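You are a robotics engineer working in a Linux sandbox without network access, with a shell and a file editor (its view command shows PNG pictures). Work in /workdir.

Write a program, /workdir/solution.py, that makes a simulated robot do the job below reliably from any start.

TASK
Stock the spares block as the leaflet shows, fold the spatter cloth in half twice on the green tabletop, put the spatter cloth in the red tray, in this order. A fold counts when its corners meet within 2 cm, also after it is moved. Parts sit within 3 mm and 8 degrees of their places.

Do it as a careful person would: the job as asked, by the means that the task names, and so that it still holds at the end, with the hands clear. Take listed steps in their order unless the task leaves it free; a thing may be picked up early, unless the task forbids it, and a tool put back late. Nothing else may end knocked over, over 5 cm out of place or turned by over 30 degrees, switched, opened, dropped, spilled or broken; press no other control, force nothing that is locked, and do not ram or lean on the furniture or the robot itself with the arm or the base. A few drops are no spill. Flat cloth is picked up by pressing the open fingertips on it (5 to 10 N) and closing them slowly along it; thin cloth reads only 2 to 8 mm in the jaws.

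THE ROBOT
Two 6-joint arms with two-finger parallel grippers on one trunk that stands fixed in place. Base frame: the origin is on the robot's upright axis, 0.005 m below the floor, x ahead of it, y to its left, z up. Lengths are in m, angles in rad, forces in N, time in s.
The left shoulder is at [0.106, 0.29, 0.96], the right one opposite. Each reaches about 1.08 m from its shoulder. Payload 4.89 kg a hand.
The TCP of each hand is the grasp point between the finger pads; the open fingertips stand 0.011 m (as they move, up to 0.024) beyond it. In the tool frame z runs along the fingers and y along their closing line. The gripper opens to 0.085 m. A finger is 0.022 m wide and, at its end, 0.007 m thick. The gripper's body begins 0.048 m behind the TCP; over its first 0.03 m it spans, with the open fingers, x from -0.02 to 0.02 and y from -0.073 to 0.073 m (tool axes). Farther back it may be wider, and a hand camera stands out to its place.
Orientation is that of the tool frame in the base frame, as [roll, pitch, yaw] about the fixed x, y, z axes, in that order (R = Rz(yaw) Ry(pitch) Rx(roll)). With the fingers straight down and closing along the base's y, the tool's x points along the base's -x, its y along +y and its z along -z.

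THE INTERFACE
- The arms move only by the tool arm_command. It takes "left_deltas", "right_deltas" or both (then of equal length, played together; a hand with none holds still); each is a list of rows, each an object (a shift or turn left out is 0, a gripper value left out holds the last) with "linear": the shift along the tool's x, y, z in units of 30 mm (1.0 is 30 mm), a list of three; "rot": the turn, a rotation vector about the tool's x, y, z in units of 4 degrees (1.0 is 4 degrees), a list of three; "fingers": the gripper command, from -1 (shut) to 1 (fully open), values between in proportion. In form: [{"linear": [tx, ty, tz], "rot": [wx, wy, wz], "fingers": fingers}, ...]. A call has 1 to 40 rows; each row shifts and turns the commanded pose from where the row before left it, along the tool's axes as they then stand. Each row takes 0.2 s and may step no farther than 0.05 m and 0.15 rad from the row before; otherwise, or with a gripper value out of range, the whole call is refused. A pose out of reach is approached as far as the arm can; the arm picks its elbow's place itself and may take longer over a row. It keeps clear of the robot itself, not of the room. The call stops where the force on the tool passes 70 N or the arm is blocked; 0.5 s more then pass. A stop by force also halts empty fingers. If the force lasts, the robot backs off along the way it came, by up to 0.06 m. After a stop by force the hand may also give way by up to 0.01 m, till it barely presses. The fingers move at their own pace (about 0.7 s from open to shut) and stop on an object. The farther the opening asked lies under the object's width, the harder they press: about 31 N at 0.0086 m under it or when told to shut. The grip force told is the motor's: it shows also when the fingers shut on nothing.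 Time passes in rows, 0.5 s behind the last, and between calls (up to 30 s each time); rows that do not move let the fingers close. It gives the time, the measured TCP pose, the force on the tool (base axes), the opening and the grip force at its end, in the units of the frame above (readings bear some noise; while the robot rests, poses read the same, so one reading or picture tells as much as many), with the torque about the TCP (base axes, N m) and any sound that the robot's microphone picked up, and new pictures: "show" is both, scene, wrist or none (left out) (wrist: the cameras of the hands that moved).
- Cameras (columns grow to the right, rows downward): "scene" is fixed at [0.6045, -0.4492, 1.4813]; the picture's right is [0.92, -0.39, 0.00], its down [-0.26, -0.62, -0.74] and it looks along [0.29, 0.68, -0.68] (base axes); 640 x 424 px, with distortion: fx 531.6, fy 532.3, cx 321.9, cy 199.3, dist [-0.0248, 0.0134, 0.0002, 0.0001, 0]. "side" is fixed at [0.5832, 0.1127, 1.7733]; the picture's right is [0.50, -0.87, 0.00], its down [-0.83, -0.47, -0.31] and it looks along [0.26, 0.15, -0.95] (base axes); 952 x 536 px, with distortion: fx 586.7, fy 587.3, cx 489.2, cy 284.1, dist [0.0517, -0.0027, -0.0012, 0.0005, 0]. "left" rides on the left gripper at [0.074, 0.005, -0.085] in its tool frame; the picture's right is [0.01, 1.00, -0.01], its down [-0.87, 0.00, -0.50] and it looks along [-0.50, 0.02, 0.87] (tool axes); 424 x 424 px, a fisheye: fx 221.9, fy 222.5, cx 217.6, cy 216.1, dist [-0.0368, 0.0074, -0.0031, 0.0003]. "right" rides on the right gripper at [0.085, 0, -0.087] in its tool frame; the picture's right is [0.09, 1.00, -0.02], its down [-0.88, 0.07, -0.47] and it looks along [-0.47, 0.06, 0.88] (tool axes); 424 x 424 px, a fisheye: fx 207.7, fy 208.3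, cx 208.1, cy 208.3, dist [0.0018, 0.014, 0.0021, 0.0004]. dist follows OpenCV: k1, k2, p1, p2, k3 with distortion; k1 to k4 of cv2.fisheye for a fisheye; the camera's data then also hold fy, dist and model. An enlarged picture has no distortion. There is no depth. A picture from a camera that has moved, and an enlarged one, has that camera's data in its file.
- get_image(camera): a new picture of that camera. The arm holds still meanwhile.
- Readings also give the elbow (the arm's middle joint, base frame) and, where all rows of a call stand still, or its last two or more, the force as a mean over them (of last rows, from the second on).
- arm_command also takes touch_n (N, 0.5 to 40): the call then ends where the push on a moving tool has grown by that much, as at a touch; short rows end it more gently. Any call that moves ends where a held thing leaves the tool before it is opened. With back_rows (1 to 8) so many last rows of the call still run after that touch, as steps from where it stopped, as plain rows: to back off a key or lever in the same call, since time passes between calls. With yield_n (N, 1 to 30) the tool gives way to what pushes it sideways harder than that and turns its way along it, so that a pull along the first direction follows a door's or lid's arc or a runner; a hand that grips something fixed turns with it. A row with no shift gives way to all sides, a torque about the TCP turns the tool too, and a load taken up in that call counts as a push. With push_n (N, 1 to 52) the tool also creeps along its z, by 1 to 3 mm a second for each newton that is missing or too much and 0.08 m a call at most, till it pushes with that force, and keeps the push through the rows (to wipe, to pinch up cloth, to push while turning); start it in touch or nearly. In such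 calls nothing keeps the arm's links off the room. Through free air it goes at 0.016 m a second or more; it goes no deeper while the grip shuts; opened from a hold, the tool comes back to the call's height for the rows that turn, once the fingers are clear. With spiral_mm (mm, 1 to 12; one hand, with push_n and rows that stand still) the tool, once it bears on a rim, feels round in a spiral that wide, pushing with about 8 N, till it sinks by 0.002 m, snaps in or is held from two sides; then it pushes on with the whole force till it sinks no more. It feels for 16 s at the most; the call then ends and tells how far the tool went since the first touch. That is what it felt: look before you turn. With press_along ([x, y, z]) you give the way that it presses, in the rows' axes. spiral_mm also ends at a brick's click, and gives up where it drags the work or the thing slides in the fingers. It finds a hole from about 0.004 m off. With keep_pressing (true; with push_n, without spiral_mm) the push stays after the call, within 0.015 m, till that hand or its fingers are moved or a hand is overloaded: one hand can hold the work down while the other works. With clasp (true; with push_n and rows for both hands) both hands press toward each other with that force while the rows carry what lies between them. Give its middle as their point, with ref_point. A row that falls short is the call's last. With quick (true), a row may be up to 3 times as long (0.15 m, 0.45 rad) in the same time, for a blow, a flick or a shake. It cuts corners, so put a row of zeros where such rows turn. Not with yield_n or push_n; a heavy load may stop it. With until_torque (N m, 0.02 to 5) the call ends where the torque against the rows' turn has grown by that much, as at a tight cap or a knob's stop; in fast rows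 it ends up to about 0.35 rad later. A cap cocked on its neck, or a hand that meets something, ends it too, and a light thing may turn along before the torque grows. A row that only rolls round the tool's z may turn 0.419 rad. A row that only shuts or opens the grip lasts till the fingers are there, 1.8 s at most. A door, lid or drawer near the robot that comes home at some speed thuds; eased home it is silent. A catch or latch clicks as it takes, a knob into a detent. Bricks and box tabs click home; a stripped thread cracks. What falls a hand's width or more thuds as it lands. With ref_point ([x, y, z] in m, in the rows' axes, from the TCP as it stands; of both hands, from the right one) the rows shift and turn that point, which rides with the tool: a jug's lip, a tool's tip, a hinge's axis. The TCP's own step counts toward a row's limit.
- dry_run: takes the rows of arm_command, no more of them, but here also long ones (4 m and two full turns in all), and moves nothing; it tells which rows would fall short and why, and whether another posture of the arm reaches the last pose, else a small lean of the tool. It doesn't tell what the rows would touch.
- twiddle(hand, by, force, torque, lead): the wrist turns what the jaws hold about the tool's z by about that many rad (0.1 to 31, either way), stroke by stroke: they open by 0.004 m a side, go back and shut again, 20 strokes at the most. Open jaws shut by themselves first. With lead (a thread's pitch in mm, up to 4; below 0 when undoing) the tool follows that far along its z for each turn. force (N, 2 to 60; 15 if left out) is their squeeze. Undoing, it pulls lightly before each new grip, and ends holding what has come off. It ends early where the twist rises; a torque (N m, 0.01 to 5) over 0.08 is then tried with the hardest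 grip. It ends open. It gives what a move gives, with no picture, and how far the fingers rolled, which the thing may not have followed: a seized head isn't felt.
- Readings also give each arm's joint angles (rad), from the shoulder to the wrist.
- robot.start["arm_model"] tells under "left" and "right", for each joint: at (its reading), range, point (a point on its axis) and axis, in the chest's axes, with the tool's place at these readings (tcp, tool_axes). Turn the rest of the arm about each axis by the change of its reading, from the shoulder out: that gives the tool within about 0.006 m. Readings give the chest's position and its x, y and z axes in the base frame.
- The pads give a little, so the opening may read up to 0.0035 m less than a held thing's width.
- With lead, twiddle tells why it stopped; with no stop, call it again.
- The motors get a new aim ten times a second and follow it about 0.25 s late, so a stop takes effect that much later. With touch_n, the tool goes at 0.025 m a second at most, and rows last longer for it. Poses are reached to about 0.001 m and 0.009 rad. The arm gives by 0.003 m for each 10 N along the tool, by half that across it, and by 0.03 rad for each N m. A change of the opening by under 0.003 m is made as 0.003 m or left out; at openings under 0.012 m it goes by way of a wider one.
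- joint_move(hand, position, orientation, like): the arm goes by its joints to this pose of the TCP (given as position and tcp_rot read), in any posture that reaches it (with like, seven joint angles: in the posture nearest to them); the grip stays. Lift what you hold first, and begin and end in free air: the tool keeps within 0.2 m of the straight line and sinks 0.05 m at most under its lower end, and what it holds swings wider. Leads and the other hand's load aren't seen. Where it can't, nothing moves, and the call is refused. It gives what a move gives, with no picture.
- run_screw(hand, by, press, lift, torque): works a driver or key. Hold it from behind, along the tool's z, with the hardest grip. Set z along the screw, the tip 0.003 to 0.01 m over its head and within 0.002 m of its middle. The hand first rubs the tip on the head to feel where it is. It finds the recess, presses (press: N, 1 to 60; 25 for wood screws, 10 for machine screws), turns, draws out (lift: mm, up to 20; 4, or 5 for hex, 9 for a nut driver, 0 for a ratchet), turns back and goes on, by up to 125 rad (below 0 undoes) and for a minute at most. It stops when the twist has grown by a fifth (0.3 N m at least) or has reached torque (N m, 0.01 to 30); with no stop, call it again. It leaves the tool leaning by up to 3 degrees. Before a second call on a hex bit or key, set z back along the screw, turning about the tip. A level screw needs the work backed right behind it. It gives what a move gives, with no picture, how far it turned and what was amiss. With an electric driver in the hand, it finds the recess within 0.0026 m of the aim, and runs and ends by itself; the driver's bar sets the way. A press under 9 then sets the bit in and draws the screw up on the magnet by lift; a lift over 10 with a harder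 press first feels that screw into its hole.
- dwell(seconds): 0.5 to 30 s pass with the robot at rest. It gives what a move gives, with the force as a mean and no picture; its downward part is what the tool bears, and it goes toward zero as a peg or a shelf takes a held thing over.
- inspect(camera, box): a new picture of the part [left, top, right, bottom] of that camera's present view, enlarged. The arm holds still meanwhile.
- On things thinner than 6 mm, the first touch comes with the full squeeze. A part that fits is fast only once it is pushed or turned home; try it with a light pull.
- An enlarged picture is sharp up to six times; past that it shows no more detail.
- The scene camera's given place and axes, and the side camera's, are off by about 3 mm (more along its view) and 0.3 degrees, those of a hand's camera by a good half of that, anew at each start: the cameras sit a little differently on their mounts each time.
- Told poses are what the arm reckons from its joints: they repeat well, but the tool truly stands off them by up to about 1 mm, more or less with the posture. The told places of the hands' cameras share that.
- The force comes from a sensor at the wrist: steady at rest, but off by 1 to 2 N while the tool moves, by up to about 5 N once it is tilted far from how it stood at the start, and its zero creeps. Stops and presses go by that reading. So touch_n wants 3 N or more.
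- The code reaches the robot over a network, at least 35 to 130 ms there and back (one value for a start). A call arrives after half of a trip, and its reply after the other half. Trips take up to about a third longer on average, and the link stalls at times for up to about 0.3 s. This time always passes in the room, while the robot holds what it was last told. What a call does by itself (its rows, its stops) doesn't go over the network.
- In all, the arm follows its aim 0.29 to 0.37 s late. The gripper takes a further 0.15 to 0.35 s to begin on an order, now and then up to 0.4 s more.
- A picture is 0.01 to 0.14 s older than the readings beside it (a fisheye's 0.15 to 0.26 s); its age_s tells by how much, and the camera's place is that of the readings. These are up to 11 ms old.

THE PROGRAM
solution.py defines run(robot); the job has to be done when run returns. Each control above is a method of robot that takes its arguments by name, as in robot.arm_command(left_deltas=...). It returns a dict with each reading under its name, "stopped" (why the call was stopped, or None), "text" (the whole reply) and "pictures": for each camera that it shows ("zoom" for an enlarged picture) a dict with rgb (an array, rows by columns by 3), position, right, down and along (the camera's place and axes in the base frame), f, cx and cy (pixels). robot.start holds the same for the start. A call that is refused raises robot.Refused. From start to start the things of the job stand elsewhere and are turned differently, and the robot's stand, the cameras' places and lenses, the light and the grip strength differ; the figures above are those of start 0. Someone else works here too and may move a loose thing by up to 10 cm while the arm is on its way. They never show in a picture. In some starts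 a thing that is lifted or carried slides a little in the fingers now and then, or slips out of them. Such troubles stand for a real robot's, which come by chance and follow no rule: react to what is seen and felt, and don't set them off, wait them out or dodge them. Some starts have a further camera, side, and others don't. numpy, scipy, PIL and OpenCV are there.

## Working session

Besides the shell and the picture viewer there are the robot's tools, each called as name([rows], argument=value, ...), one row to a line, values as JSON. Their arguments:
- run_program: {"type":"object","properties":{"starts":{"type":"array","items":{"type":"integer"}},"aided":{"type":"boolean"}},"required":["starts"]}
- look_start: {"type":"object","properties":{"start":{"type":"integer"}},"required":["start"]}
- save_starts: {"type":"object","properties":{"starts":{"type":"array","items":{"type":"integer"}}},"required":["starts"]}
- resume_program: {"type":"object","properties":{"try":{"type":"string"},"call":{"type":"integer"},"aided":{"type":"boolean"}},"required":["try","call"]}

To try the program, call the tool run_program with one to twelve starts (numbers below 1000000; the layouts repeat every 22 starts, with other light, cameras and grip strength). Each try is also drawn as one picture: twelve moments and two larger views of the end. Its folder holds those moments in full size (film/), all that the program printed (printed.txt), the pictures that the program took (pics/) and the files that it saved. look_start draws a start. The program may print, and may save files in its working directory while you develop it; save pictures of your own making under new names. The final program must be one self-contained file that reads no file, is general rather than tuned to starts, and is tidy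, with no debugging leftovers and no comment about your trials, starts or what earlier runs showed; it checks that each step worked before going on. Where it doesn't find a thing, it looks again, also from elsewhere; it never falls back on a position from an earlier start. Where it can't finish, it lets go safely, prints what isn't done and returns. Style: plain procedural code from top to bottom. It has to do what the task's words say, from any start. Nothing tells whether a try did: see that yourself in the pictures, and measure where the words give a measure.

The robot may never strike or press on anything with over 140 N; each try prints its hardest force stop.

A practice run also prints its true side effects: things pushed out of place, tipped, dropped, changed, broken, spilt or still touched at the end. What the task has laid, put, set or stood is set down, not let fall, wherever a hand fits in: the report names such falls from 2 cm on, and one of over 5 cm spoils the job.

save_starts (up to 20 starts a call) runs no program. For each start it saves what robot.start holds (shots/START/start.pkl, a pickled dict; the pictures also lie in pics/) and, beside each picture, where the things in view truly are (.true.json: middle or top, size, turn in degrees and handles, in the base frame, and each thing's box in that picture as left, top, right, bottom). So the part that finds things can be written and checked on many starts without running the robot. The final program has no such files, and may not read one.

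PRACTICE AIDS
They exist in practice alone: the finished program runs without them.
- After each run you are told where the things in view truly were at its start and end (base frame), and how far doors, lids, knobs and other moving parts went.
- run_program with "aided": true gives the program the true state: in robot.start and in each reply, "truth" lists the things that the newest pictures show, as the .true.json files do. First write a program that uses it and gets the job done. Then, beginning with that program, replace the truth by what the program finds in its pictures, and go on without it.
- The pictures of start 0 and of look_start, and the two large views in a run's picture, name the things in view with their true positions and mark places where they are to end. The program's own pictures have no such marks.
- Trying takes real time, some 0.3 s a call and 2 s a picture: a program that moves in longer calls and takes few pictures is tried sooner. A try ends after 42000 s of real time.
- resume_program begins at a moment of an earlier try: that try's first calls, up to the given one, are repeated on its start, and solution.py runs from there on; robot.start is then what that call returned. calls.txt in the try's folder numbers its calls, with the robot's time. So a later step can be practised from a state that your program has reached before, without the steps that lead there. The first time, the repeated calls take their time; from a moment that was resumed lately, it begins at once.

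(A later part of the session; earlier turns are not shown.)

```bash
cd /workdir && cat src/g_cloth.py
```

```text
# ---------------------------------------------------------------- handling the cloth

# A pinch from above: the cloth left beyond the outer finger, the opening, and the distance from the near edge.
PINCH_FLAP, PINCH_OPENING, PINCH_DEPTH = 0.02, 0.04, 0.022
# A clamp on all layers at the table's edge: how far they stand over it and how far the fingertips stay from it.
OVERHANG, EDGE_GAP = 0.027, 0.005
OUTWARD = {"left": 1, "right": -1}


def holding_cloth(hands):
    return all(0.0011 < S["width"][hand] < 0.012 for hand in hands)


def leaning(hand, pose_at, least):
    """Of the poses that a function gives for a lean, the first that the arm reaches from the least lean on."""
    poses = [pose_at(tilt) for tilt in np.arange(least, least + 1.0, 0.05)]
    return next((pose for pose in poses if reaches(hand, *pose)), poses[0])


def see_cloth(hand):
    """Look at the cloth from above; notes what is round it and gives its shape."""
    for height in (0.16 + np.ptp(S["cloth"] @ S["inward"]) / 2, 0.34, 0.38):
        centre = at_height(rectangle(S["cloth"]).mean(0), S["top"])
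        spot = on_table(max(depth_behind_edge(centre) + 0.03, 0.12), centre @ S["leftward"])
        go_high({hand: view_pose(hand, spot, height)})
        picture = look(hand)
        points = cloth_points([picture], centre, 0.4)
        if points is not None:
            shape = cloth_shape(points, S["inward"])
            S["cloth"], S["clutter"] = shape["outline"], clutter(picture, centre)
            if np.linalg.norm(shape["centre"] - centre) < 0.05:
                refit_edge(picture, centre @ S["leftward"])
                return shape
    raise RuntimeError("the cloth was not found")


def expect_cloth(centre, ahead, length, width):
    S["cloth"] = np.array([centre + u * length / 2 * ahead + v * width / 2 * cross(UP, ahead)
                           for u, v in ((-1, -1), (1, -1), (1, 1), (-1, 1))])


def roomy_side(wanted, depth, radius):
    """The place along the table's edge, near the wanted one, with the most room round it up to a radius."""
    def cost(side):
        room = np.linalg.norm((S["clutter"] - on_table(depth, side))[:, :2], axis=1).min()
        return 5 * max(radius - room, 0) + abs(side - wanted)
    return min(wanted + np.arange(-0.15, 0.151, 0.005), key=cost)


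def pinch_pose(hand, edge, ahead, height, opening=0.0):
    """A hand's pose at its corner of an edge (middle, direction into the cloth, length), so far ahead and up."""
    middle, inward, length = edge
    left = cross(UP, inward)
    aside = OUTWARD[hand] * (length / 2 - PINCH_FLAP - PINCH_OPENING + opening / 2)
    point = middle + aside * left + ahead * inward + height * UP
    return leaning(hand, lambda tilt: tip_pose(point, tool_frame(lean(inward, tilt), left), opening), 0.25)


def carry_edge(edge, path, **options):
    """Lead both hands along a path of (ahead, height) from an edge; whether they still hold the cloth."""
    reply = move_together({hand: [pinch_pose(hand, edge, *point) for point in path] for hand in HANDS}, **options)
    return not reply["stopped"] and holding_cloth(HANDS)


def work_fingers(edge, openings, force):
    """Press both hands on the cloth and take the fingers through some openings, the inner ones staying in place."""
    left, paths = cross(UP, edge[1]), {}
    for hand in HANDS:
        p, R = S["aim"][hand]
        paths[hand] = [(p + OUTWARD[hand] * (opening - openings[0]) / 2 * left, R) for opening in openings[:1] + openings[:-1]]
    send(paths, openings, push_n=force)


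def lift_hands(hands, height):
    move_together({hand: [raised(S["aim"][hand], height)] for hand in hands}, step=0.02)


def pinch_corners(shape):
    """Pinch up the two near corners of the flat cloth; gives the edge that is held, or None."""
    edge = near_edge(shape["outline"], shape["ahead"])
    go_high({hand: pinch_pose(hand, edge, PINCH_DEPTH, 0.22, PINCH_OPENING) for hand in HANDS})
    carry_edge(edge, [(PINCH_DEPTH, 0.09, PINCH_OPENING)], opening=PINCH_OPENING)
    points = cloth_points([look(hand) for hand in HANDS], edge[0], 0.25)
    if points is None or np.linalg.norm(near_edge(points, edge[1])[0] - edge[0]) > 0.02:
        return None
    edge = near_edge(points, edge[1])
    carry_edge(edge, [(PINCH_DEPTH, height, PINCH_OPENING) for height in (0.02, 0.006)])
    work_fingers(edge, [PINCH_OPENING] * 5 + list(np.arange(PINCH_OPENING, 0.011, -0.004)) + [0] * 5, 7)
    if carry_edge(edge, [(PINCH_DEPTH + 0.005, 0.03)], step=0.015):
        return edge
    spread_corners(edge)
    return None


def spread_corners(edge):
    """Set the pinched corners down on an edge and open the fingers along the cloth, which smooths the pinches out."""
    carry_edge(edge, [(PINCH_DEPTH, 0.005)], step=0.012)
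    work_fingers(edge, [0] * 6 + list(np.arange(0.012, 0.053, 0.004)) + [0.052] * 3, 6)
    lift_hands(HANDS, 0.06)


def lower_edge(hands, expected):
    """The edge of the cloth's half that lies on the table, as the hands over it see it, or None."""
    points = cloth_points([look(hand) for hand in hands], expected[0], 0.22)
    if points is None:
        return None
    middle, inward, length = near_edge(points, expected[1])
    return (middle, inward, expected[2]) if abs(length - expected[2]) < 0.06 and inward @ expected[1] > 0.9 else None


def fold_first(shape):
    """Hang the cloth from its near corners, lay its lower half down away from the robot and bring the corners back."""
    edge = pinch_corners(shape)
    if edge is None:
        return
    length = shape["length"]
    laid = (on_table(0.04, roomy_side(shape["centre"] @ S["leftward"], 0.13, 0.19)), S["inward"], edge[2])
    held = (carry_edge(edge, [(0.06, 0.15), (0.06, length)], step=0.02)
            and carry_edge(laid, [(-0.04, length), (-0.04, length - 0.02)], step=0.02)
            and carry_edge(laid, [(-0.04, length - 0.05), (0.04, length - 0.11), (0.13, 0.11), (0.085, 0.09)], step=0.012))
    laid = held and lower_edge(HANDS, laid) or laid
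    carry_edge(laid, [(0.05, 0.07), (0.027, 0.035)], step=0.012)
    spread_corners(laid)
    expect_cloth(laid[0] + length / 4 * laid[1], laid[1], length / 2, laid[2])


def slide_cloth(hand, centre, along, goals):
    """Press the open fingers on the cloth at a point and lead it through goals (point, angle turned)."""
    def route(closing):
        return [tip_pose(point, tool_frame(-UP, turn(UP, angle) @ closing), FULL_OPENING) for point, angle in [(centre, 0)] + goals]

    poses = min((route(along), route(-along)), key=lambda poses: max(abs(posture(hand, *pose)[1]) for pose in poses))
    require(all(reaches(hand, *pose, 0.003) for pose in poses), "the cloth lies out of reach")
    go(hand, [raised(poses[0], 0.1), raised(poses[0], 0.025), raised(poses[0], 0.012)], opening=FULL_OPENING)
    send({hand: [S["aim"][hand]] * 7}, push_n=4)
    move(hand, [(at_height(p, S["aim"][hand][0][2]), R) for p, R in poses[1:]], step=0.006, swing=0.07, push_n=4)
    lift_hands([hand], 0.04)
    S["cloth"] = goals[-1][0] + (S["cloth"] - centre) @ turn(UP, goals[-1][1]).T


def bring_to_edge(hand, shape, along):
    """Turn the folded cloth so that a direction in it points away from the robot, with its near end over the edge."""
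    length = np.ptp(shape["outline"] @ along)
    angle = math.atan2(cross(along, S["inward"])[2], along @ S["inward"])
    side = roomy_side(shape["centre"] @ S["leftward"], length / 2, 0.13)
    goals = [(on_table(length / 2 - OVERHANG, side), angle)]
    if abs(angle) > 0.3:
        goals.insert(0, (on_table(length / 2 + 0.01, side), angle))
    slide_cloth(hand, shape["centre"], along, goals)


def clamp_pose(hand, edge, facing, ahead, height, tilt):
    """The pose with one finger over the other, their tips so far ahead of an edge's middle and up."""
    def pose_at(tilt):
        R = tool_frame(lean(edge[1], tilt), facing * lean(edge[1], tilt + math.pi / 2))
        return edge[0] + ahead * edge[1] + height * UP - fingertip(0) * R[:, 2], R
    return leaning(hand, pose_at, tilt)


def carry_clamped(hand, edge, facing, path, **options):
    """Lead a hand along a path of (ahead, height, lean) from an edge; whether it still holds the cloth."""
    reply = move(hand, [clamp_pose(hand, edge, facing, *point) for point in path], **options)
    return not reply["stopped"] and holding_cloth([hand])


def clamp_overhang(hand, shape):
    """Clamp the end of the cloth that stands over the table's edge; gives that end, the facing and the bite, or None."""
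    middle, _, length = near_edge(shape["outline"], shape["ahead"])
    edge, bite = (middle, shape["ahead"], length), min(-depth_behind_edge(middle) - EDGE_GAP, 0.024)
    facing = min((1, -1), key=lambda facing: abs(posture(hand, *clamp_pose(hand, edge, facing, 0, 0.1, 0.5))[1]))
    go_high({hand: clamp_pose(hand, edge, facing, -0.04, 0.14, 0.7)})
    carry_clamped(hand, edge, facing, [(-0.04, 0.05, 1.0), (-0.025, 0.014, 1.0), (bite - 0.012, 0.005, 1.0)], opening=0.055)
    carry_clamped(hand, edge, facing, [(bite, 0.002, 1.0)], step=0.004, touch_n=4)
    set_fingers(hand, 0)
    if holding_cloth([hand]):
        return edge, facing, bite
    set_fingers(hand, 0.055)
    carry_clamped(hand, edge, facing, [(-0.025, 0.014, 1.0), (-0.04, 0.05, 1.0)])
    return None


def release_clamped(hand, back):
    """Open the fingers with the lower one staying in place, and draw them off the cloth by a shift."""
    p, R = S["aim"][hand]
    upward = R[:, 1] * np.sign(R[2, 1])
    send({hand: [(p + shift * upward, R) for shift in (0.002, 0.005, 0.008, 0.008)]}, [S["width"][hand] + 0.016])
    p = p + 0.008 * upward + back
    move(hand, [(p, R), (p + 0.05 * UP, R)], step=0.01)


def fold_second(hand, shape):
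    """Hang the strip from its near end, lay its lower half down away from the robot and bring the end back."""
    clamped = clamp_overhang(hand, shape)
    if clamped is None:
        return
    (edge, facing, bite), length = clamped, shape["length"]
    laid = (on_table(0.03, edge[0] @ S["leftward"]), S["inward"], edge[2])
    held = (carry_clamped(hand, laid, facing, [(-0.03, 0.04, 1.0), (0.05, 0.16, 0.5), (0.05, length + 0.005, 0.1),
                                               (-0.01, length + 0.005, 0.0)], step=0.02)
            and carry_clamped(hand, laid, facing, [(-0.01, length - 0.015, -0.1), (0.03, length - 0.055, -0.1),
                                                   (0.15, 0.115, 0.1), (0.09, 0.1, 0.4)], step=0.012))
    laid = held and lower_edge([hand], laid) or laid
    carry_clamped(hand, laid, facing, [(bite + 0.028, 0.07, 0.7), (bite + 0.006, 0.035, 0.85), (bite, 0.013, 0.9)], step=0.012)
    release_clamped(hand, -0.04 * laid[1])
    expect_cloth(laid[0] + length / 4 * laid[1], laid[1], length / 2, laid[2])


def tray_place(hand, length, width):
    """The near edge of a cloth of this size that lies in the middle of the tray."""
    middle = at_height(S["tray"].mean(0), S["top"] + TRAY_FLOOR)
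    ahead = max(map(unit, S["tray"] - np.roll(S["tray"], 1, 0)), key=lambda side: side @ (middle - S["arm"][hand]["shoulder"]))
    return middle - length / 2 * ahead, ahead, width


def see_tray(hand):
    """Look at the tray from above and note its place; gives the picture."""
    for height in (0.24, 0.3, 0.36):
        middle = S["tray"].mean(0)
        go_high({hand: view_pose(hand, middle - 0.05 * S["inward"], height)})
        picture = look(hand)
        area, corners = find_tray(picture, middle, 0.35)
        if area and np.linalg.norm(corners[1:3] - corners[:2], axis=1).min() > 0.15:
            S["tray"] = corners
            if np.linalg.norm(corners.mean(0) - middle) < 0.04:
                return picture
    raise RuntimeError("the red tray was not found")


def carry_to_tray(hand, shape):
    """Hang the folded cloth from its open side, set its fold into the far half of the tray and lay it down."""
    clamped = clamp_overhang(hand, shape)
    if clamped is None:
        return
    (edge, facing, bite), length = clamped, shape["length"]
    hang = length - bite
    laid = tray_place(hand, length, edge[2])
    carry_clamped(hand, edge, facing, [(bite + 0.005, 0.04, 1.0), (0.08, hang, 0.6), (0.08, hang + 0.11, 0.3)], step=0.02)
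    carry_clamped(hand, laid, facing, [(length - 0.04, hang + 0.11, 0.3), (length - 0.03, hang + 0.02, 0.3)], step=0.02)
    carry_clamped(hand, laid, facing, [(length - 0.03, hang - 0.005, 0.3), (length - 0.6 * hang, 0.75 * hang, 0.4),
                                       (bite + 0.01, 0.04, 0.45), (bite, 0.012, 0.45)], step=0.012)
    release_clamped(hand, -0.035 * S["aim"][hand][1][:, 2])
```

```bash
cd /workdir && cat src/c_plan.py
```

```text
# ---------------------------------------------------------------- planning a grip

# The parts from the foot up: the outline as (height, radius), the radius that they rest on when lying,
# the height at which they are gripped from the side and the lowest that the fingers reach when gripped end on.
NOZZLE = {"name": "gas nozzle", "waist": 0.022, "lowest": 0.024, "rest": 0.0088, "sunk": 0.0, "opening": 0.032,
          "outline": np.array([(0, 0.0088), (0.038, 0.0088), (0.051, 0.0072)])}
TIP = {"name": "contact tip", "waist": 0.02, "lowest": 0.016, "rest": 0.0059, "sunk": 0.0117, "opening": 0.026,
       "outline": np.array([(0, 0.0039), (0.012, 0.0039), (0.0121, 0.0068), (0.0275, 0.0068), (0.0276, 0.003),
                            (0.038, 0.003), (0.0443, 0.002)])}
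KINDS = (NOZZLE, TIP)
# The block's proportions. All of these are multiplied by the scale that is measured on the block.
BLOCK_LENGTH, BLOCK_WIDTH, BLOCK_HEIGHT, PEG_TOP, PITCH = 0.166, 0.073, 0.0231, 0.0461, 0.0414
PEG_RADIUS, HOLE_RADIUS, NOZZLE_MOUTH = 0.00365, 0.0042, 0.0058
TRAY_RIM, TRAY_FLOOR = 0.038, 0.004
LEAST_SUPPORT = 0.4


def fingertip(opening):
    """How far the fingertips stand beyond the TCP."""
    return float(np.interp(opening, [0.015, 0.03, 0.045, 0.06, 0.085], [0.0241, 0.0235, 0.0217, 0.019, 0.011]))


def tip_pose(point, R, opening):
    """The pose with the middle between the fingertips over a point and their lowest edge at its height."""
    return point - fingertip(opening) * R[:, 2] + (0.011 * abs(R[2, 0]) + (opening / 2 + 0.007) * abs(R[2, 1])) * UP, R


def lean(direction, angle):
    """The direction of fingers that point down and, by the angle, the given way."""
    return unit(at_height(direction, 0)) * math.sin(angle) - UP * math.cos(angle)


def hand_boxes(opening):
    """One half of the hand as boxes in the tool frame, from the fingertip to the camera: low and high corners."""
    gap, end = opening / 2, fingertip(opening)
    boxes = np.array([(-0.011, 0.011, gap, gap + 0.009, end - 0.012, end),
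                      (-0.011, 0.011, gap, gap + 0.012, end - 0.025, end - 0.012),
                      (-0.011, 0.011, gap, gap + 0.016, end - 0.037, end - 0.025),
                      (-0.014, 0.014, gap, gap + 0.024, end - 0.044, end - 0.037),
                      (-0.0195, 0.0195, gap, gap + 0.036, end - 0.056, end - 0.044),
                      (-0.0195, 0.0195, 0.008, 0.062, -0.048, end - 0.056),
                      (-0.02, 0.02, -0.07, 0.07, -0.075, -0.048),
                      (-0.042, 0.042, -0.05, 0.05, -0.2, -0.075),
                      (-0.062, 0.0, -0.04, 0.04, -0.135, -0.085),
                      (0.04, 0.11, -0.03, 0.03, -0.12, -0.07)])
    return boxes[:, 0::2], boxes[:, 1::2]


def hand_points(opening):
    """Points on the hand behind its pads, in the tool frame."""
    low, high = (corner[3:] for corner in hand_boxes(opening))
    return np.array([(x, y, z) for a, b in zip(low, high) for x in (a[0], b[0]) for y in (-b[1], b[1])
                     for z in np.linspace(a[2], b[2], 3)])


def along_part(part, height):
    return part["foot"] + part["axis"] * height * S["scale"]


def standing(part):
    return part["axis"][2] > 0.7


def on_table(depth, side, height=0.0):
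    """The point so far behind the table's front edge, at a place along it."""
    return S["inward"] * (S["front"] + depth) + S["leftward"] * side + UP * (S["top"] + height)


def depth_behind_edge(points):
    return points @ S["inward"] - S["front"]


def on_block(u, v, height):
    """Points given along the block, across it toward the pegs, and above the table."""
    x, y, yaw = S["block"]
    offsets = np.multiply.outer(u, heading(yaw)) + np.multiply.outer(v, heading(yaw + math.pi / 2)) + height * UP
    return np.array([x, y, S["top"]]) + S["scale"] * offsets


def seats(kind, height=BLOCK_HEIGHT):
    """The four places of a kind of part."""
    return on_block((np.arange(4) - 1.5) * PITCH, np.full(4, PITCH / 2 if kind is NOZZLE else -PITCH / 2), height)


def seated_part(kind, index):
    return {"kind": kind, "foot": seats(kind, BLOCK_HEIGHT - kind["sunk"])[index], "axis": UP}


def obstacles(near, without=None):
    """Balls (x, y, z, radius) that fill the known things round a point."""
    balls = []
    for part in S["loose"] + list(S["seated"].values()):
        if part is not without:
            heights, radii = part["kind"]["outline"].T
            balls += [(*along_part(part, h), np.interp(h, heights, radii) * S["scale"])
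                      for h in np.linspace(0.004, heights[-1] - 0.004, 7)]
    u, v = np.meshgrid(np.linspace(-0.5, 0.5, 24) * BLOCK_LENGTH, np.linspace(-0.5, 0.5, 11) * BLOCK_WIDTH)
    balls += [(*p, 0.0) for p in on_block(u.ravel(), v.ravel(), BLOCK_HEIGHT)]
    balls += [(*p, PEG_RADIUS) for drop in (0.003, 0.011, 0.019) for p in seats(NOZZLE, PEG_TOP - drop)]
    corners = S["tray"]
    for a, b in zip(corners, np.roll(corners, 1, 0)):
        balls += [(*at_height(p, S["top"] + TRAY_RIM), 0.003) for p in np.linspace(a, b, 28)]
    balls = np.array(balls)
    return balls[np.linalg.norm(balls[:, :2] - near[:2], axis=1) < 0.16]


def clearance(pose, opening, balls):
    """The least distance of the hand from the balls."""
    q = (balls[:, :3] - pose[0]) @ pose[1]
    q[:, 1] = np.abs(q[:, 1])
    low, high = hand_boxes(opening)
    beyond = np.maximum(low - q[:, None], q[:, None] - high)
    distance = np.linalg.norm(np.maximum(beyond, 0), axis=2) + np.minimum(beyond.max(2), 0)
    return (distance.min(1) - balls[:, 3]).min(initial=0.05)


def room_cost(hand, pose, opening):
    """Infinite where the hand or the wrist would meet the table or what adjoins it; grows beyond the table's ends."""
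    p, R = pose
    body = np.vstack([p + hand_points(opening) @ R.T, posture(hand, p, R)[2]])
    radius = np.append(np.zeros(len(body) - 3), [0.065] * 3)
    height, sideways = body[:, 2] - radius - S["top"], body @ S["leftward"]
    outside = np.maximum(sideways - S["ends"][1], S["ends"][0] - sideways) + radius
    over_table = body @ S["inward"] + radius > S["front"] - 0.011
    if np.any((over_table & (height < 0.003)) | ((outside > -0.03) & (height < 0.02))):
        return math.inf
    return 20 * np.max(outside - 0.05, where=height < 0.29, initial=0.0)


def pose_cost(hand, pose, opening, balls):
    """How awkward a pose is: near to things, leaning, wound up, or out over the table's ends."""
    p, R = pose
    if not (reaches(hand, p, R) and reaches(hand, p + 0.09 * UP, R, 0.004)):
        return math.inf
    gap = clearance(pose, opening, balls)
    return (3 * math.exp(-gap / 0.002) + 0.5 * math.exp(-gap / 0.008) + 1.5 * (1 + R[2, 2])
            + 0.06 * abs(posture(hand, p, R)[1]) + room_cost(hand, pose, opening))


def lengthwise(part, closing):
    return abs(part["axis"] @ closing) > 0.7


def end_on(part, R):
    return standing(part) or R[:, 2] @ part["axis"] < -0.8


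def opening_for(part, closing):
    kind = part["kind"]
    return kind["outline"][-1, 0] * S["scale"] + 0.012 if lengthwise(part, closing) else kind["opening"]


def grip_pose(part, closing, tilt):
    """The pose that has a part between the ends of the pads, leaning about the closing line."""
    R = tool_frame(turn(closing, tilt) @ -UP, closing)
    kind, axis = part["kind"], part["axis"]
    length, level = kind["outline"][-1, 0], part["foot"][2] - kind["rest"] * S["scale"]
    end = fingertip(length if lengthwise(part, closing) else 0)
    corners = np.array([R @ [x, 0, end] for x in (-0.011, 0.011)])
    p = along_part(part, length / 2 if lengthwise(part, closing) else kind["waist"]) - (end - 0.007) * R[:, 2]
    if end_on(part, R):
        p += axis * ((along_part(part, kind["lowest"]) - p) @ axis - (corners @ axis).min())
    else:
        p += 0.007 * R[2, 0] * R[:, 0]
    return (p if standing(part) else at_height(p, level + 0.002 - corners[:, 2].min())), R


def in_hand(part, pose):
    """A part's foot and axis in the tool frame."""
    return (part["foot"] - pose[0]) @ pose[1], part["axis"] @ pose[1]


def standing_pose(held, foot, closing):
    """The pose that stands a held part upright with its foot at a point."""
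    R = tool_frame(UP, closing) @ tool_frame(held[1], np.array([0.0, 1.0, 0.0])).T
    return foot - R @ held[0], R


def laying_pose(part, pose, laid):
    """The pose that lays a part, gripped where it lay, in another place."""
    swing = tool_frame(UP, laid["axis"]) @ tool_frame(UP, part["axis"]).T
    return laid["foot"] + swing @ (pose[0] - part["foot"]), swing @ pose[1]


def level_directions(count, first=0.0):
    return [heading(first + angle) for angle in np.arange(count) * 2 * math.pi / count]


def cheapest(options):
    return min((option for option in options if option[0] < math.inf), key=lambda option: option[0], default=None)


def grips(hand, part, tilts):
    """The possible grips (cost, closing line, tilt) of a part, best first."""
    balls = obstacles(part["foot"], part)
    lines = level_directions(24) if standing(part) else level_directions(4, bearing(part["axis"]))
    options = [(pose_cost(hand, grip_pose(part, closing, tilt), opening_for(part, closing), balls)
                + 1.5 * lengthwise(part, closing), closing, tilt)
               for closing in lines for tilt in sorted({*tilts, *(-t for t in tilts)})]
    return sorted((option for option in options if option[0] < math.inf), key=lambda option: option[0])


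def best_seating(hand, kind, held, seat):
    """The cost and the closing line of the best way to stand a held part on its seat, or None."""
    balls = obstacles(seat)
    balls = balls[(np.linalg.norm(balls[:, :2] - seat[:2], axis=1) > 0.005) & (balls[:, 2] > seat[2] + 0.001)]
    return cheapest((pose_cost(hand, standing_pose(held, seat, closing), kind["opening"] - 0.005, balls), closing)
                    for closing in level_directions(24))


def seating_grip(hand, part, seat):
    """The best grip (cost, closing line, tilt) from which a part can be stood on its seat, or None."""
    options, seatings = [], {}
    for cost, closing, tilt in grips(hand, part, (0, 0.2, 0.4, 0.6, 0.75) if standing(part) else (1.2, 1.33, 1.45)):
        pose = grip_pose(part, closing, tilt)
        held = in_hand(part, pose)
        if standing(part) or (end_on(part, pose[1]) and pose[1][:, 2] @ S["inward"] > 0.6):
            if tilt not in seatings:
                seatings[tilt] = best_seating(hand, part["kind"], held, seat)
            if seatings[tilt]:
                options.append((cost + seatings[tilt][0] + (4 if standing(part) else 12) * (1 + held[1][2]), closing, tilt))
    return cheapest(options)


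def lying_part(kind, waist, axis, level, shift=0.0):
    centre = at_height(waist, level + kind["rest"] * S["scale"])
    return {"kind": kind, "foot": centre + axis * (shift - kind["waist"]) * S["scale"], "axis": axis}


def free_places(part, seat):
    """Free spots by the table's front edge as (cost, point), best first."""
    places, level = [], seat @ S["leftward"]
    for side in np.arange(max(level - 0.3, S["ends"][0] + 0.05), min(level + 0.3, S["ends"][1] - 0.05), 0.025):
        for depth in (0.06, 0.03):
            point = on_table(depth, side)
            balls = obstacles(point, part)
            room = min(0.05, (np.linalg.norm(balls[:, :2] - point[:2], axis=1) - balls[:, 3]).min(initial=1),
                       -depth_in(S["cloth"], point))
            if room > 0.022:
                places.append((2.6 - 40 * room - 10 * depth + abs(side - level), point))
    return sorted(places, key=lambda place: place[0])


def staging(hand, part, seat):
    """How to lay a part by the table's edge, top outward, so that it can be gripped end on; failing that, nearer.

    Gives (cost, closing line, tilt, the part as laid) or None.
    """
    firsts = grips(hand, part, (0, 0.25, 0.5, 0.7))[:6]
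    everything, options, nearer = S["loose"], [], []
    S["loose"] = [other for other in everything if other is not part]
    for place_cost, point in free_places(part, seat):
        if options and place_cost > cheapest(options)[0] - 1.9:
            break
        balls = obstacles(point)
        for axis in [turn(UP, swing) @ -S["inward"] for swing in (0, 0.3, -0.3)] + [part["axis"]]:
            laid = lying_part(part["kind"], point, axis, S["top"])
            way = cheapest((place_cost + cost + pose_cost(hand, laying_pose(part, grip_pose(part, closing, tilt), laid),
                                                          opening_for(part, closing), balls), closing, tilt, laid)
                           for cost, closing, tilt in firsts)
            if way and axis is part["axis"]:
                nearer.append((way[0] + 10 * np.linalg.norm((point - S["arm"][hand]["shoulder"])[:2]), *way[1:]))
            elif way and (second := seating_grip(hand, laid, seat)):
                options.append((way[0] + second[0], *way[1:]))
    S["loose"] = everything
    return cheapest(options) or cheapest(nearer)


def next_part(hand, kind):
    """Of the loose parts that are easy to grip, the one nearest to the pegs, where room will get scarce."""
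    def urgency(part):
        cost = min([grip[0] for grip in grips(hand, part, (0, 0.3, 0.6))], default=1e6)
        return max(cost, 2.5) + np.linalg.norm(seats(NOZZLE) - part["foot"], axis=1).min()
    return min((part for part in S["loose"] if part["kind"] is kind), key=urgency, default=None)


def route_to(hand, pose, height=0.095):
    """Waypoints up, across and down to a pose, with all of the hand at least so high on the way across."""
    start = S["aim"][hand]
    if np.linalg.norm((pose[0] - start[0])[:2]) < 0.008 and angle_between(start[1], pose[1]) < 0.3:
        return [(at_height(pose[0], max(pose[0][2], start[0][2] - 0.01)), pose[1]), pose]
    body = np.vstack([hand_points(0.03), [0, 0, fingertip(0) + 0.02]])
    level = S["top"] + height - min((body @ R[2]).min() for _, R in [start] + between(hand, start, pose, 12))
    return [(at_height(p, max(p[2], level)), R) for p, R in (start, pose)] + [pose]


def raised(pose, height):
    return pose[0] + height * UP, pose[1]
```

```bash
cd /workdir && cat src/d_see.py
```

```text
# ---------------------------------------------------------------- reading pictures

# The tones of a green tabletop, until they are measured for a camera.
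USUAL_GREEN = np.array([-0.15, -0.15, 4.7])


def grid(centre, reach, pitch):
    """The points of a level square, rows along x and columns along y."""
    steps = np.arange(-round(reach / pitch), round(reach / pitch) + 1) * pitch
    return np.asarray(centre) + np.dstack([*np.meshgrid(steps, steps, indexing="ij"), np.zeros((len(steps),) * 2)])


def sample(picture, image, points):
    """The values of an image that belongs to a picture, at a two-dimensional array of points."""
    pixels = np.clip(project(picture, points), -5, 5000).astype(np.float32)
    return cv2.remap(image, pixels[..., 0], pixels[..., 1], cv2.INTER_LINEAR)


def cover(mask, picture, points, value):
    """Paint what a convex thing covers in a picture."""
    points = points[(points - picture["position"]) @ picture["along"] > 0.01]
    if len(points) > 2:
        cv2.fillConvexPoly(mask, cv2.convexHull(np.int32(np.clip(project(picture, points), -3e4, 3e4))), value)


def unhidden(picture):
    """One where a picture is not covered by fingers, else zero."""
    mask = np.ones(picture["rgb"].shape[:2], np.float32)
    for (p, R), width in picture["hands"].values():
        for low, high in list(zip(*hand_boxes(width)))[:7]:
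            corners = np.array(np.meshgrid(*zip(low - 0.002, high + 0.002))).reshape(3, -1).T
            for side in (1, -1):
                cover(mask, picture, p + corners * [1, side, 1] @ R.T, 0)
    return mask


def tones(rgb, blur=0.8):
    """Red against green, blue against green and lightness, as logarithms."""
    r, g, b = np.moveaxis(np.log(cv2.GaussianBlur(np.float32(rgb), (0, 0), blur) + 6), -1, 0)
    return np.dstack([r - g, b - g, (r + g + b) / 3])


def top_view(picture, points, blur=0.8):
    """Red, blue and lightness against the green tabletop at the points of a grid, and where they are seen."""
    against = tones(sample(picture, picture["rgb"], points), blur) - S["green"].get(picture["camera"], USUAL_GREEN)
    seen = ndimage.binary_erosion(sample(picture, unhidden(picture), points) > 0.99, iterations=2, border_value=1)
    return (*np.moveaxis(against, -1, 0), seen)


def ramp(value, low, high):
    return np.float32(np.clip((value - low) / (high - low), 0, 1))


def patches(mask, opening=1):
    """The connected parts of a mask without its thin bits, largest first."""
    labels, count = ndimage.label(ndimage.binary_opening(mask, iterations=opening))
    sizes = np.bincount(labels.ravel(), minlength=count + 1)[1:]
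    return [labels == index + 1 for index in np.argsort(-sizes)[:6]]


def rectangle(points):
    """The corners of the least rectangle round level points."""
    corners = cv2.boxPoints(cv2.minAreaRect(np.float32(points[:, :2] * 1000))) / 1000
    return np.column_stack([corners, np.full(4, points[0, 2])])


def depth_in(outline, point):
    """How far a point lies inside a level polygon; negative outside."""
    return cv2.pointPolygonTest(np.float32(outline[:, :2]), (float(point[0]), float(point[1])), True)


def edge_map(picture, blur):
    """The structure tensor of the colour gradient, scaled so that any clear edge has a strength near one."""
    image = cv2.GaussianBlur(tones(picture["rgb"], 0.3) * np.float32([1, 1, 0.35]), (0, 0), blur)
    gx, gy = (cv2.Sobel(image, cv2.CV_32F, *order) / 8 for order in ((1, 0), (0, 1)))
    tensor = np.dstack([(gx * gx).sum(2), (gx * gy).sum(2), (gy * gy).sum(2)])
    strength = np.sqrt(tensor[..., 0] + tensor[..., 2])
    ceiling = cv2.dilate(strength, np.ones((2 * math.ceil(1.5 * blur) + 1,) * 2)) + 3 * np.median(strength) + 0.01 / blur
    return tensor * (unhidden(picture) / ceiling ** 2)[..., None]


def edge_support(picture, edges, points, tangents):
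    """For contour points (candidates by points), how well the picture has an edge along each."""
    xx, xy, yy = np.moveaxis(sample(picture, edges, points), -1, 0)
    tx, ty = np.moveaxis(project(picture, points + 0.0005 * tangents) - project(picture, points), -1, 0)
    length = tx * tx + ty * ty + 1e-9
    crosswise = np.abs(xx * ty * ty - 2 * xy * tx * ty + yy * tx * tx) / length
    return np.sqrt(crosswise) - 0.5 * np.sqrt(np.abs(xx + yy - crosswise))


def fit_contour(picture, contour, pivot, spread, share):
    """Shift (x, y), turn and scale a contour about a pivot onto a picture's edges: that change and its support.

    The support drops where less than the given share of the contour is in view.
    """
    points, tangents, weights = contour
    shown = weights * sample(picture, unhidden(picture), points[None])[0]
    weights = shown / max(shown.sum(), share * weights.sum())
    pixel = 0.001 / np.linalg.norm(np.diff(project(picture, [pivot, pivot + 0.001 * picture["right"]]), axis=0))
    draws = np.random.default_rng(0).standard_normal((14, 260, 4))
    best, shape, maps = np.zeros(4), np.diag(np.square(spread)), {}
    for draw in draws:
        changes = best + np.vstack([draw, np.zeros(4)]) @ np.linalg.cholesky(shape + 1e-14 * np.eye(4)).T
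        blur = float(np.clip(round(math.sqrt(shape[0, 0] + shape[1, 1]) / pixel / 2.5), 1, 5))
        if blur not in maps:
            maps[blur] = edge_map(picture, blur)
        turns = Rotation.from_rotvec(np.outer(changes[:, 2], UP)).as_matrix().transpose(0, 2, 1)
        moved = pivot + (points - pivot) @ turns * (1 + changes[:, 3, None, None])
        moved[..., :2] += changes[:, None, :2]
        support = edge_support(picture, maps[blur], moved, tangents @ turns) @ weights
        elite = changes[np.argsort(-support)[:12]]
        best, shape = elite[0], 0.7 * np.cov(elite.T) + 0.1 * shape
    return best, support.max()


def circle(centre, axis, radius, count=20):
    """Points of a circle, their tangents and their outward directions."""
    a = unit(cross(axis, UP if abs(axis[2]) < 0.9 else heading(0)))
    angles = np.arange(count) * 2 * math.pi / count
    outward = np.outer(np.cos(angles), a) + np.outer(np.sin(angles), cross(axis, a))
    return centre + radius * S["scale"] * outward, np.cross(axis, outward), outward


def line(a, b, count):
    return np.linspace(a, b, 2 * count + 1)[1::2], np.tile(unit(b - a), (count, 1))


def joined(pieces):
    """One contour (points, tangents, weights) from pieces (points, tangents, weight)."""
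    return (np.vstack([piece[0] for piece in pieces]), np.vstack([piece[1] for piece in pieces]),
            np.concatenate([np.full(len(piece[0]), float(piece[2])) for piece in pieces]))


def hexagon_pieces(part, toward):
    """The edges that show of a contact tip's hexagon."""
    (low, radius), (high, _) = TIP["outline"][2:4]
    low, high = along_part(part, low), along_part(part, high)
    corners = circle(np.zeros(3), part["axis"], radius, 6)[0]
    shown = (corners + np.roll(corners, 1, 0)) @ toward > 0
    pieces = [(*line(low + corner, high + corner, 7), 1) for corner in corners[shown | np.roll(shown, -1)]]
    for end, facing in ((low, -toward @ part["axis"]), (high, toward @ part["axis"])):
        pieces += [(*line(end + corners[k - 1], end + corners[k], 3), 1) for k in range(6) if shown[k] or facing > 0.3]
    return pieces


def part_contour(part, eye):
    """The edges of a part that show from a viewpoint: its flanks, shoulders and ends."""
    outline, axis = part["kind"]["outline"], part["axis"]
    toward = unit(eye - along_part(part, outline[-1, 0] / 2))
    side, facing = unit(cross(axis, toward)) * S["scale"], toward @ axis
    closed = np.vstack([(0, 0), outline, (outline[-1, 0], 0)])
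    steps, pieces = list(zip(closed, closed[1:])), []
    if part["kind"] is TIP:
        steps, pieces = steps[:0 if standing(part) else 2] + steps[5:], hexagon_pieces(part, toward)
    for (h0, r0), (h1, r1) in steps:
        a, b = along_part(part, h0), along_part(part, h1)
        if h1 - h0 > 0.001:
            count = round((h1 - h0) * math.sqrt(1 - facing ** 2) / 0.002)
            pieces += [(*line(a + sign * r0 * side, b + sign * r1 * side, count), 1) for sign in (1, -1)]
        else:
            points, tangents, outward = circle(a, axis, max(r0, r1))
            shown = (outward @ toward > 0.1 * math.sqrt(1 - facing ** 2)) | (np.sign(r0 - r1) * facing > 0.4)
            pieces.append((points[shown], tangents[shown], 150 * max(r0, r1)))
    if part["kind"] is NOZZLE and facing > 0.5:
        pieces.append((*circle(along_part(part, outline[-1, 0]), axis, NOZZLE_MOUTH)[:2], 2))
    return joined(pieces)


def block_contour():
    """The edges of the block: its top face, the empty holes and the bare pegs, or the nozzles on them."""
    corners = block_outline()
    pieces = [(*line(a, b, round(np.linalg.norm(b - a) / 0.006)), 1) for a, b in zip(corners, np.roll(corners, 1, 0))]
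    for index, (hole, peg) in enumerate(zip(seats(TIP), seats(NOZZLE, PEG_TOP))):
        if (TIP["name"], index) not in S["seated"]:
            pieces.append((*circle(hole, UP, HOLE_RADIUS, 14)[:2], 2.5))
        if (NOZZLE["name"], index) not in S["seated"]:
            pieces.append((*circle(peg, UP, PEG_RADIUS, 10)[:2], 1))
    return joined(pieces)


def block_outline(height=BLOCK_HEIGHT):
    return on_block(np.array([-1, 1, 1, -1]) * BLOCK_LENGTH / 2, np.array([-1, -1, 1, 1]) * BLOCK_WIDTH / 2, height)


# ---------------------------------------------------------------- finding the block and the parts

def refit_block(picture, spread, pivot=None):
    """The block's place and scale that suit a picture best, near the present ones, and their support."""
    middle = on_block(0.0, 0.0, 0.0)
    pivot = middle if pivot is None else at_height(pivot, middle[2])
    change, support = fit_contour(picture, block_contour(), pivot, spread, 0.25)
    middle = pivot + turn(UP, change[2]) @ (middle - pivot)
    return (*(middle[:2] + change[:2]), S["block"][2] + change[2]), S["scale"] * (1 + change[3]), support


def best_matches(image, shapes, band):
    """For each pixel, how well the best of the shapes covers bright pixels with dark ones round it, and which."""
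    scores = []
    for shape in shapes:
        rim = ndimage.binary_dilation(shape, iterations=band) & ~ndimage.binary_dilation(shape)
        scores.append(cv2.filter2D(image, -1, np.float32(shape / shape.sum() - rim / rim.sum())))
    return np.max(scores, 0), np.argmax(scores, 0)


def find_block(picture, centre):
    """Search a wide picture for the grey block; gives up to three places (x, y, yaw), each good for either way round."""
    points = grid(at_height(centre, S["top"] + BLOCK_HEIGHT), 0.45, 0.003)
    red, blue, light, seen = top_view(picture, points)
    grey = ramp(np.minimum(red, blue + 0.04), 0.03, 0.1) * ramp(red - blue, 0.3, 0.2) * ramp(light, 0.3, 0.1)
    grey *= seen & (points @ S["inward"] > S["front"] + 0.004)
    offsets, angles = grid(np.zeros(3), 0.11, 0.003), np.arange(36) * math.pi / 36
    score, which = best_matches(grey, [(abs(offsets @ heading(angle)) < BLOCK_LENGTH * S["scale"] / 2)
                                       & (abs(offsets @ heading(angle + math.pi / 2)) < BLOCK_WIDTH * S["scale"] / 2)
                                       for angle in angles], 5)
    return [(*points[at][:2], angles[which[at]]) for at in peaks(score, 20, 0.3)[:3]]


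def peaks(score, apart, least):
    found = np.argwhere((score == ndimage.maximum_filter(score, 2 * apart + 1)) & (score > least))
    return sorted(map(tuple, found), key=lambda at: -score[at])


def refit_part(picture, part, spread=0.002):
    """A part as it suits a picture best near its present place, with its support."""
    pivot = along_part(part, part["kind"]["waist"])
    twist = 0.3 * (part["kind"] is TIP) if standing(part) else 0.1
    change, support = fit_contour(picture, part_contour(part, picture["position"]), pivot, (spread, spread, twist, 0), 0.85)
    swing = turn(UP, change[2])
    return dict(part, foot=pivot + [*change[:2], 0] + swing @ (part["foot"] - pivot), axis=swing @ part["axis"],
                support=support)


def standing_candidates(picture, centre, reach, level):
    """Upright nozzles, by the copper ring round their dark mouths."""
    height = NOZZLE["outline"][-1, 0] * S["scale"]
    points = grid(at_height(centre, level + height), reach, 0.0008)
    red, blue, light, seen = top_view(picture, points, 0.6)

    def round_about(image, radius):
        return np.array([np.roll(image, np.rint(-radius * S["scale"] / 0.0008 * way[:2]).astype(int), (0, 1))
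                         for way in level_directions(12)])

    step = np.sort(round_about(light, NOZZLE_MOUTH + 0.0008) - round_about(light, NOZZLE_MOUTH - 0.0016), 0)[1]
    score = step * seen * (np.sort(round_about(red - blue, NOZZLE_MOUTH + 0.0008), 0)[4] > 0.15)
    return [{"kind": NOZZLE, "foot": points[at] - height * UP, "axis": UP} for at in peaks(score, 8, 0.1)[:10]]


def lying_candidates(picture, centre, reach, level, kind):
    """Lying parts of a kind, by their outlines in the colours of copper and brass."""
    points = grid(at_height(centre, level + kind["rest"] * S["scale"]), reach, 0.001)
    red, blue, light, seen = top_view(picture, points)
    rgb = sample(picture, picture["rgb"], points)
    rgb = rgb[tuple(ndimage.distance_transform_edt(~seen, return_distances=False, return_indices=True))]
    unlike = np.linalg.norm((tones(rgb) - tones(cv2.medianBlur(rgb, 61))) * [1, 1, 0.5], axis=2)
    metal = ramp(unlike, 0.12, 0.3) * np.maximum(ramp(red - blue, 0.2, 0.4), ramp(light, 0.4, 0.6)) * seen
    offsets, ways = grid(np.zeros(3), 0.038, 0.001) / S["scale"], level_directions(32)
    shapes = [abs(offsets @ cross(UP, way)) < np.interp(offsets @ way + kind["waist"], *kind["outline"].T, 0, 0)
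              for way in ways]
    score, which = best_matches(np.float32(metal), shapes, 5)
    return [lying_part(kind, points[at], sign * ways[which[at]], level, shift * (kind["outline"][-1, 0] - 2 * kind["waist"]))
            for at in peaks(score, 8, 0.45 if kind is TIP else 0.55)[:8] for sign, shift in ((1, 0), (-1, -1))]


def part_shade(picture, part):
    """The pixels that a part covers."""
    mask = np.zeros(picture["rgb"].shape[:2], np.uint8)
    cover(mask, picture, np.vstack([circle(along_part(part, h), part["axis"], r)[0] for h, r in part["kind"]["outline"]]), 1)
    return mask > 0


def find_parts(picture, centre, reach, level):
    """The loose parts that stand or lie at a level round a point, each with the support that its edges have."""
    taken = np.zeros(picture["rgb"].shape[:2], np.uint8)
    for a, b in zip(S["tray"], np.roll(S["tray"], 1, 0)):
        cover(taken, picture, np.array([at_height(end + 0.004 * way, S["top"] + height) for end in (a, b)
                                        for way in level_directions(6) for height in (0, TRAY_RIM)]), 1)
    for part in S["seated"].values():
        taken |= part_shade(picture, part)
    candidates = (standing_candidates(picture, centre, reach, level)
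                  + [part for kind in KINDS for part in lying_candidates(picture, centre, reach, level, kind)])

    def is_free(part):
        shade = part_shade(picture, part)
        return shade.any() and taken[shade].mean() < 0.45

    parts = []
    for part in sorted((refit_part(picture, part) for part in candidates if is_free(part)), key=lambda p: -p["support"]):
        if part["support"] > LEAST_SUPPORT and is_free(part):
            taken |= part_shade(picture, part)
            parts.append(part)
    return parts


def update_block(picture, spread, least=LEAST_SUPPORT, pivot=None):
    """Take the block's place from a picture if it shows the block near the present one."""
    block, scale, support = refit_block(picture, spread, pivot)
    if support > least:
        S["block"], S["scale"] = block, scale
        S["seated"] = {(name, index): seated_part(part["kind"], index) for (name, index), part in S["seated"].items()}
    return support > least


def search_block(picture, places, resize):
    """Take the best of some rough places of the block if the picture bears it out.

    The holes and pegs tell which way round an empty block stands; a stocked one is taken not to have turned about.
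    """
    before, spread, fits = S["block"], (0.004, 0.004, 0.04, resize), []
    for x, y, yaw in places:
        for way in (yaw, yaw + math.pi):
            if not S["seated"] or math.cos(way - before[2]) > 0:
                S["block"] = (x, y, way)
                fits.append(refit_block(picture, spread))
    S["block"] = max(fits, key=lambda fit: fit[2], default=(before,))[0]
    if fits and update_block(picture, spread, 0.33):
        return True
    S["block"] = before
    return False


def check_seat(picture, kind, index):
    """Note whether a picture shows a part upright and home on its seat."""
    part = seated_part(kind, index)
    seen = refit_part(picture, part, 0.0012)
    S["seated"].pop((kind["name"], index), None)
    if seen["support"] > 0.33 and np.linalg.norm(seen["foot"] - part["foot"]) < 0.004:
        S["seated"][kind["name"], index] = part
    return (kind["name"], index) in S["seated"]


# ---------------------------------------------------------------- finding the tray, the table and the cloth

def find_tray(picture, centre, reach):
    """The area that shows of the red tray and its corners, or no area and None."""
    mask = True
    for height in (TRAY_RIM, 0):
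        points = grid(at_height(centre, S["top"] + height), reach, 0.003)
        red, blue, light, seen = top_view(picture, points)
        mask = mask & seen & (red > 0.72) & (red + blue > 0.4) & (light > -1.6)
    for patch in patches(mask, 2):
        corners = rectangle(points[patch])
        sides, area = np.linalg.norm(corners[1:3] - corners[:2], axis=1), patch.sum() * 0.003 ** 2
        if sides.max() < 0.3 and area > 0.008:
            return area, corners
    return 0.0, None


def measure_green(picture, centre):
    """Note the tones of the tabletop round a point as this camera gives them, unless they are known."""
    if picture["camera"] not in S["green"]:
        *tone, seen = top_view(picture, grid(at_height(centre, S["top"]), 0.26, 0.004))
        tone = np.dstack(tone)[seen]
        tone = tone[tone[:, 2] > np.percentile(tone[:, 2], 60) - 0.6]
        cast = tone[:, :2].max(1)
        S["green"][picture["camera"]] = USUAL_GREEN + np.median(tone[cast <= np.percentile(cast, 30)], 0)


def find_table(picture):
    """Note the green tabletop's front edge and how far it goes to either side."""
    points = grid(at_height(S["tray"].mean(0), S["top"]), 0.8, 0.004)
    red, blue, light, seen = top_view(picture, points, 1.0)
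    for green in patches(seen & (abs(red) < 0.085) & (abs(blue) < 0.13) & (light > -0.55), 2)[:1]:
        rim = points[green & ~ndimage.binary_erosion(green) & ndimage.binary_erosion(seen, iterations=3)]
        depths = rim @ np.array([heading(bearing(S["tray"].mean(0)) + a) for a in np.arange(-1, 1, 0.005)]).T
        on_edge = depths < depths.min(0, initial=9) + 0.008
        edge = rim[on_edge[:, on_edge.sum(0).argmax()]]
        if len(edge) > 50:
            along = cv2.fitLine(np.float32(edge[:, :2] * 1000), cv2.DIST_HUBER, 0, 0.01, 0.001)[:2, 0]
            inward = cross(at_height(along, 0), UP)
            S["inward"] = inward * np.sign(inward @ edge[0])
            S["leftward"] = cross(UP, S["inward"])
            S["front"] = np.median(edge @ S["inward"])
            right, left = np.percentile(rim @ S["leftward"], (1, 97))
            S["ends"] = (min(right, S.get("ends", [right])[0]), left)
            return True
    return False


def refit_edge(picture, side):
    """Measure the table's front edge finely about a place along it, from a camera that is over the table."""
    points, tangents = line(on_table(0, side - 0.14), on_table(0, side + 0.14), 70)
    shifts = np.arange(-0.012, 0.012, 0.0003)
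    points = points + shifts[:, None, None] * S["inward"]
    support = edge_support(picture, edge_map(picture, 1.0), points, tangents).mean(1)
    if depth_behind_edge(picture["position"]) > 0 and support.max() > 0.3:
        S["front"] += shifts[support.argmax()]


def cloth_points(pictures, centre, reach, pitch=0.002):
    """The points of the table's level that all pictures which show them have covered by the cloth, or None."""
    points = grid(at_height(centre, S["top"] + 0.003), reach, pitch)
    mask = (points @ S["leftward"] < S["ends"][1] - 0.03) & (depth_behind_edge(points) > -0.08)
    shown = False
    for picture in pictures:
        measure_green(picture, centre)
        red, blue, light, seen = top_view(picture, points)
        mask &= ~seen | ((red - blue > 0.42) & (red > 0.17) & (red + blue < 0.5) & (light > -1.3))
        shown = shown | seen
    margin = round(0.009 / pitch)
    for patch in patches(mask & shown, margin)[:1]:
        if patch.sum() * pitch ** 2 > 0.002:
            return points[ndimage.binary_dilation(patch, iterations=margin, mask=mask & shown)]
    return None


def cloth_shape(points, ahead):
    """The rectangle round the cloth, taken along its side nearest to a direction, and the cloth's corners in it."""
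    box = rectangle(points)
    sides = box - np.roll(box, 1, 0)
    ahead = max(map(unit, sides), key=lambda side: side @ ahead)
    left = cross(UP, ahead)
    length, width, outline = abs(sides @ ahead).max(), abs(sides @ left).max(), hull(points)
    return {"centre": at_height(box.mean(0), S["top"]), "ahead": ahead, "length": length, "width": width,
            "fill": cv2.contourArea(np.float32(outline[:, :2])) / (length * width), "outline": outline}


def near_edge(points, ahead):
    """The middle of the cloth's edge that faces the robot, the direction from it into the cloth, and its length."""
    a, b = (points[np.argmax(points @ (sign * cross(UP, ahead) - ahead))] for sign in (1, -1))
    return at_height((a + b) / 2, S["top"]), cross(unit(a - b), UP), np.linalg.norm(a - b)


def clutter(picture, centre):
    """The points round a place on the table that things other than the cloth cover."""
    points = grid(at_height(centre, S["top"]), 0.36, 0.004)
    red, blue, light, seen = top_view(picture, points)
    other = seen & ((blue > 0.15) | (red > 0.7)) & (depth_behind_edge(points) > 0.01)
    return np.vstack([points[ndimage.binary_opening(other, iterations=2)], obstacles(on_block(0.0, 0.0, 0.0))[:, :3]])


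def hull(points):
    return points[cv2.convexHull(np.float32(points[:, :2]), returnPoints=False)[:, 0]]
```

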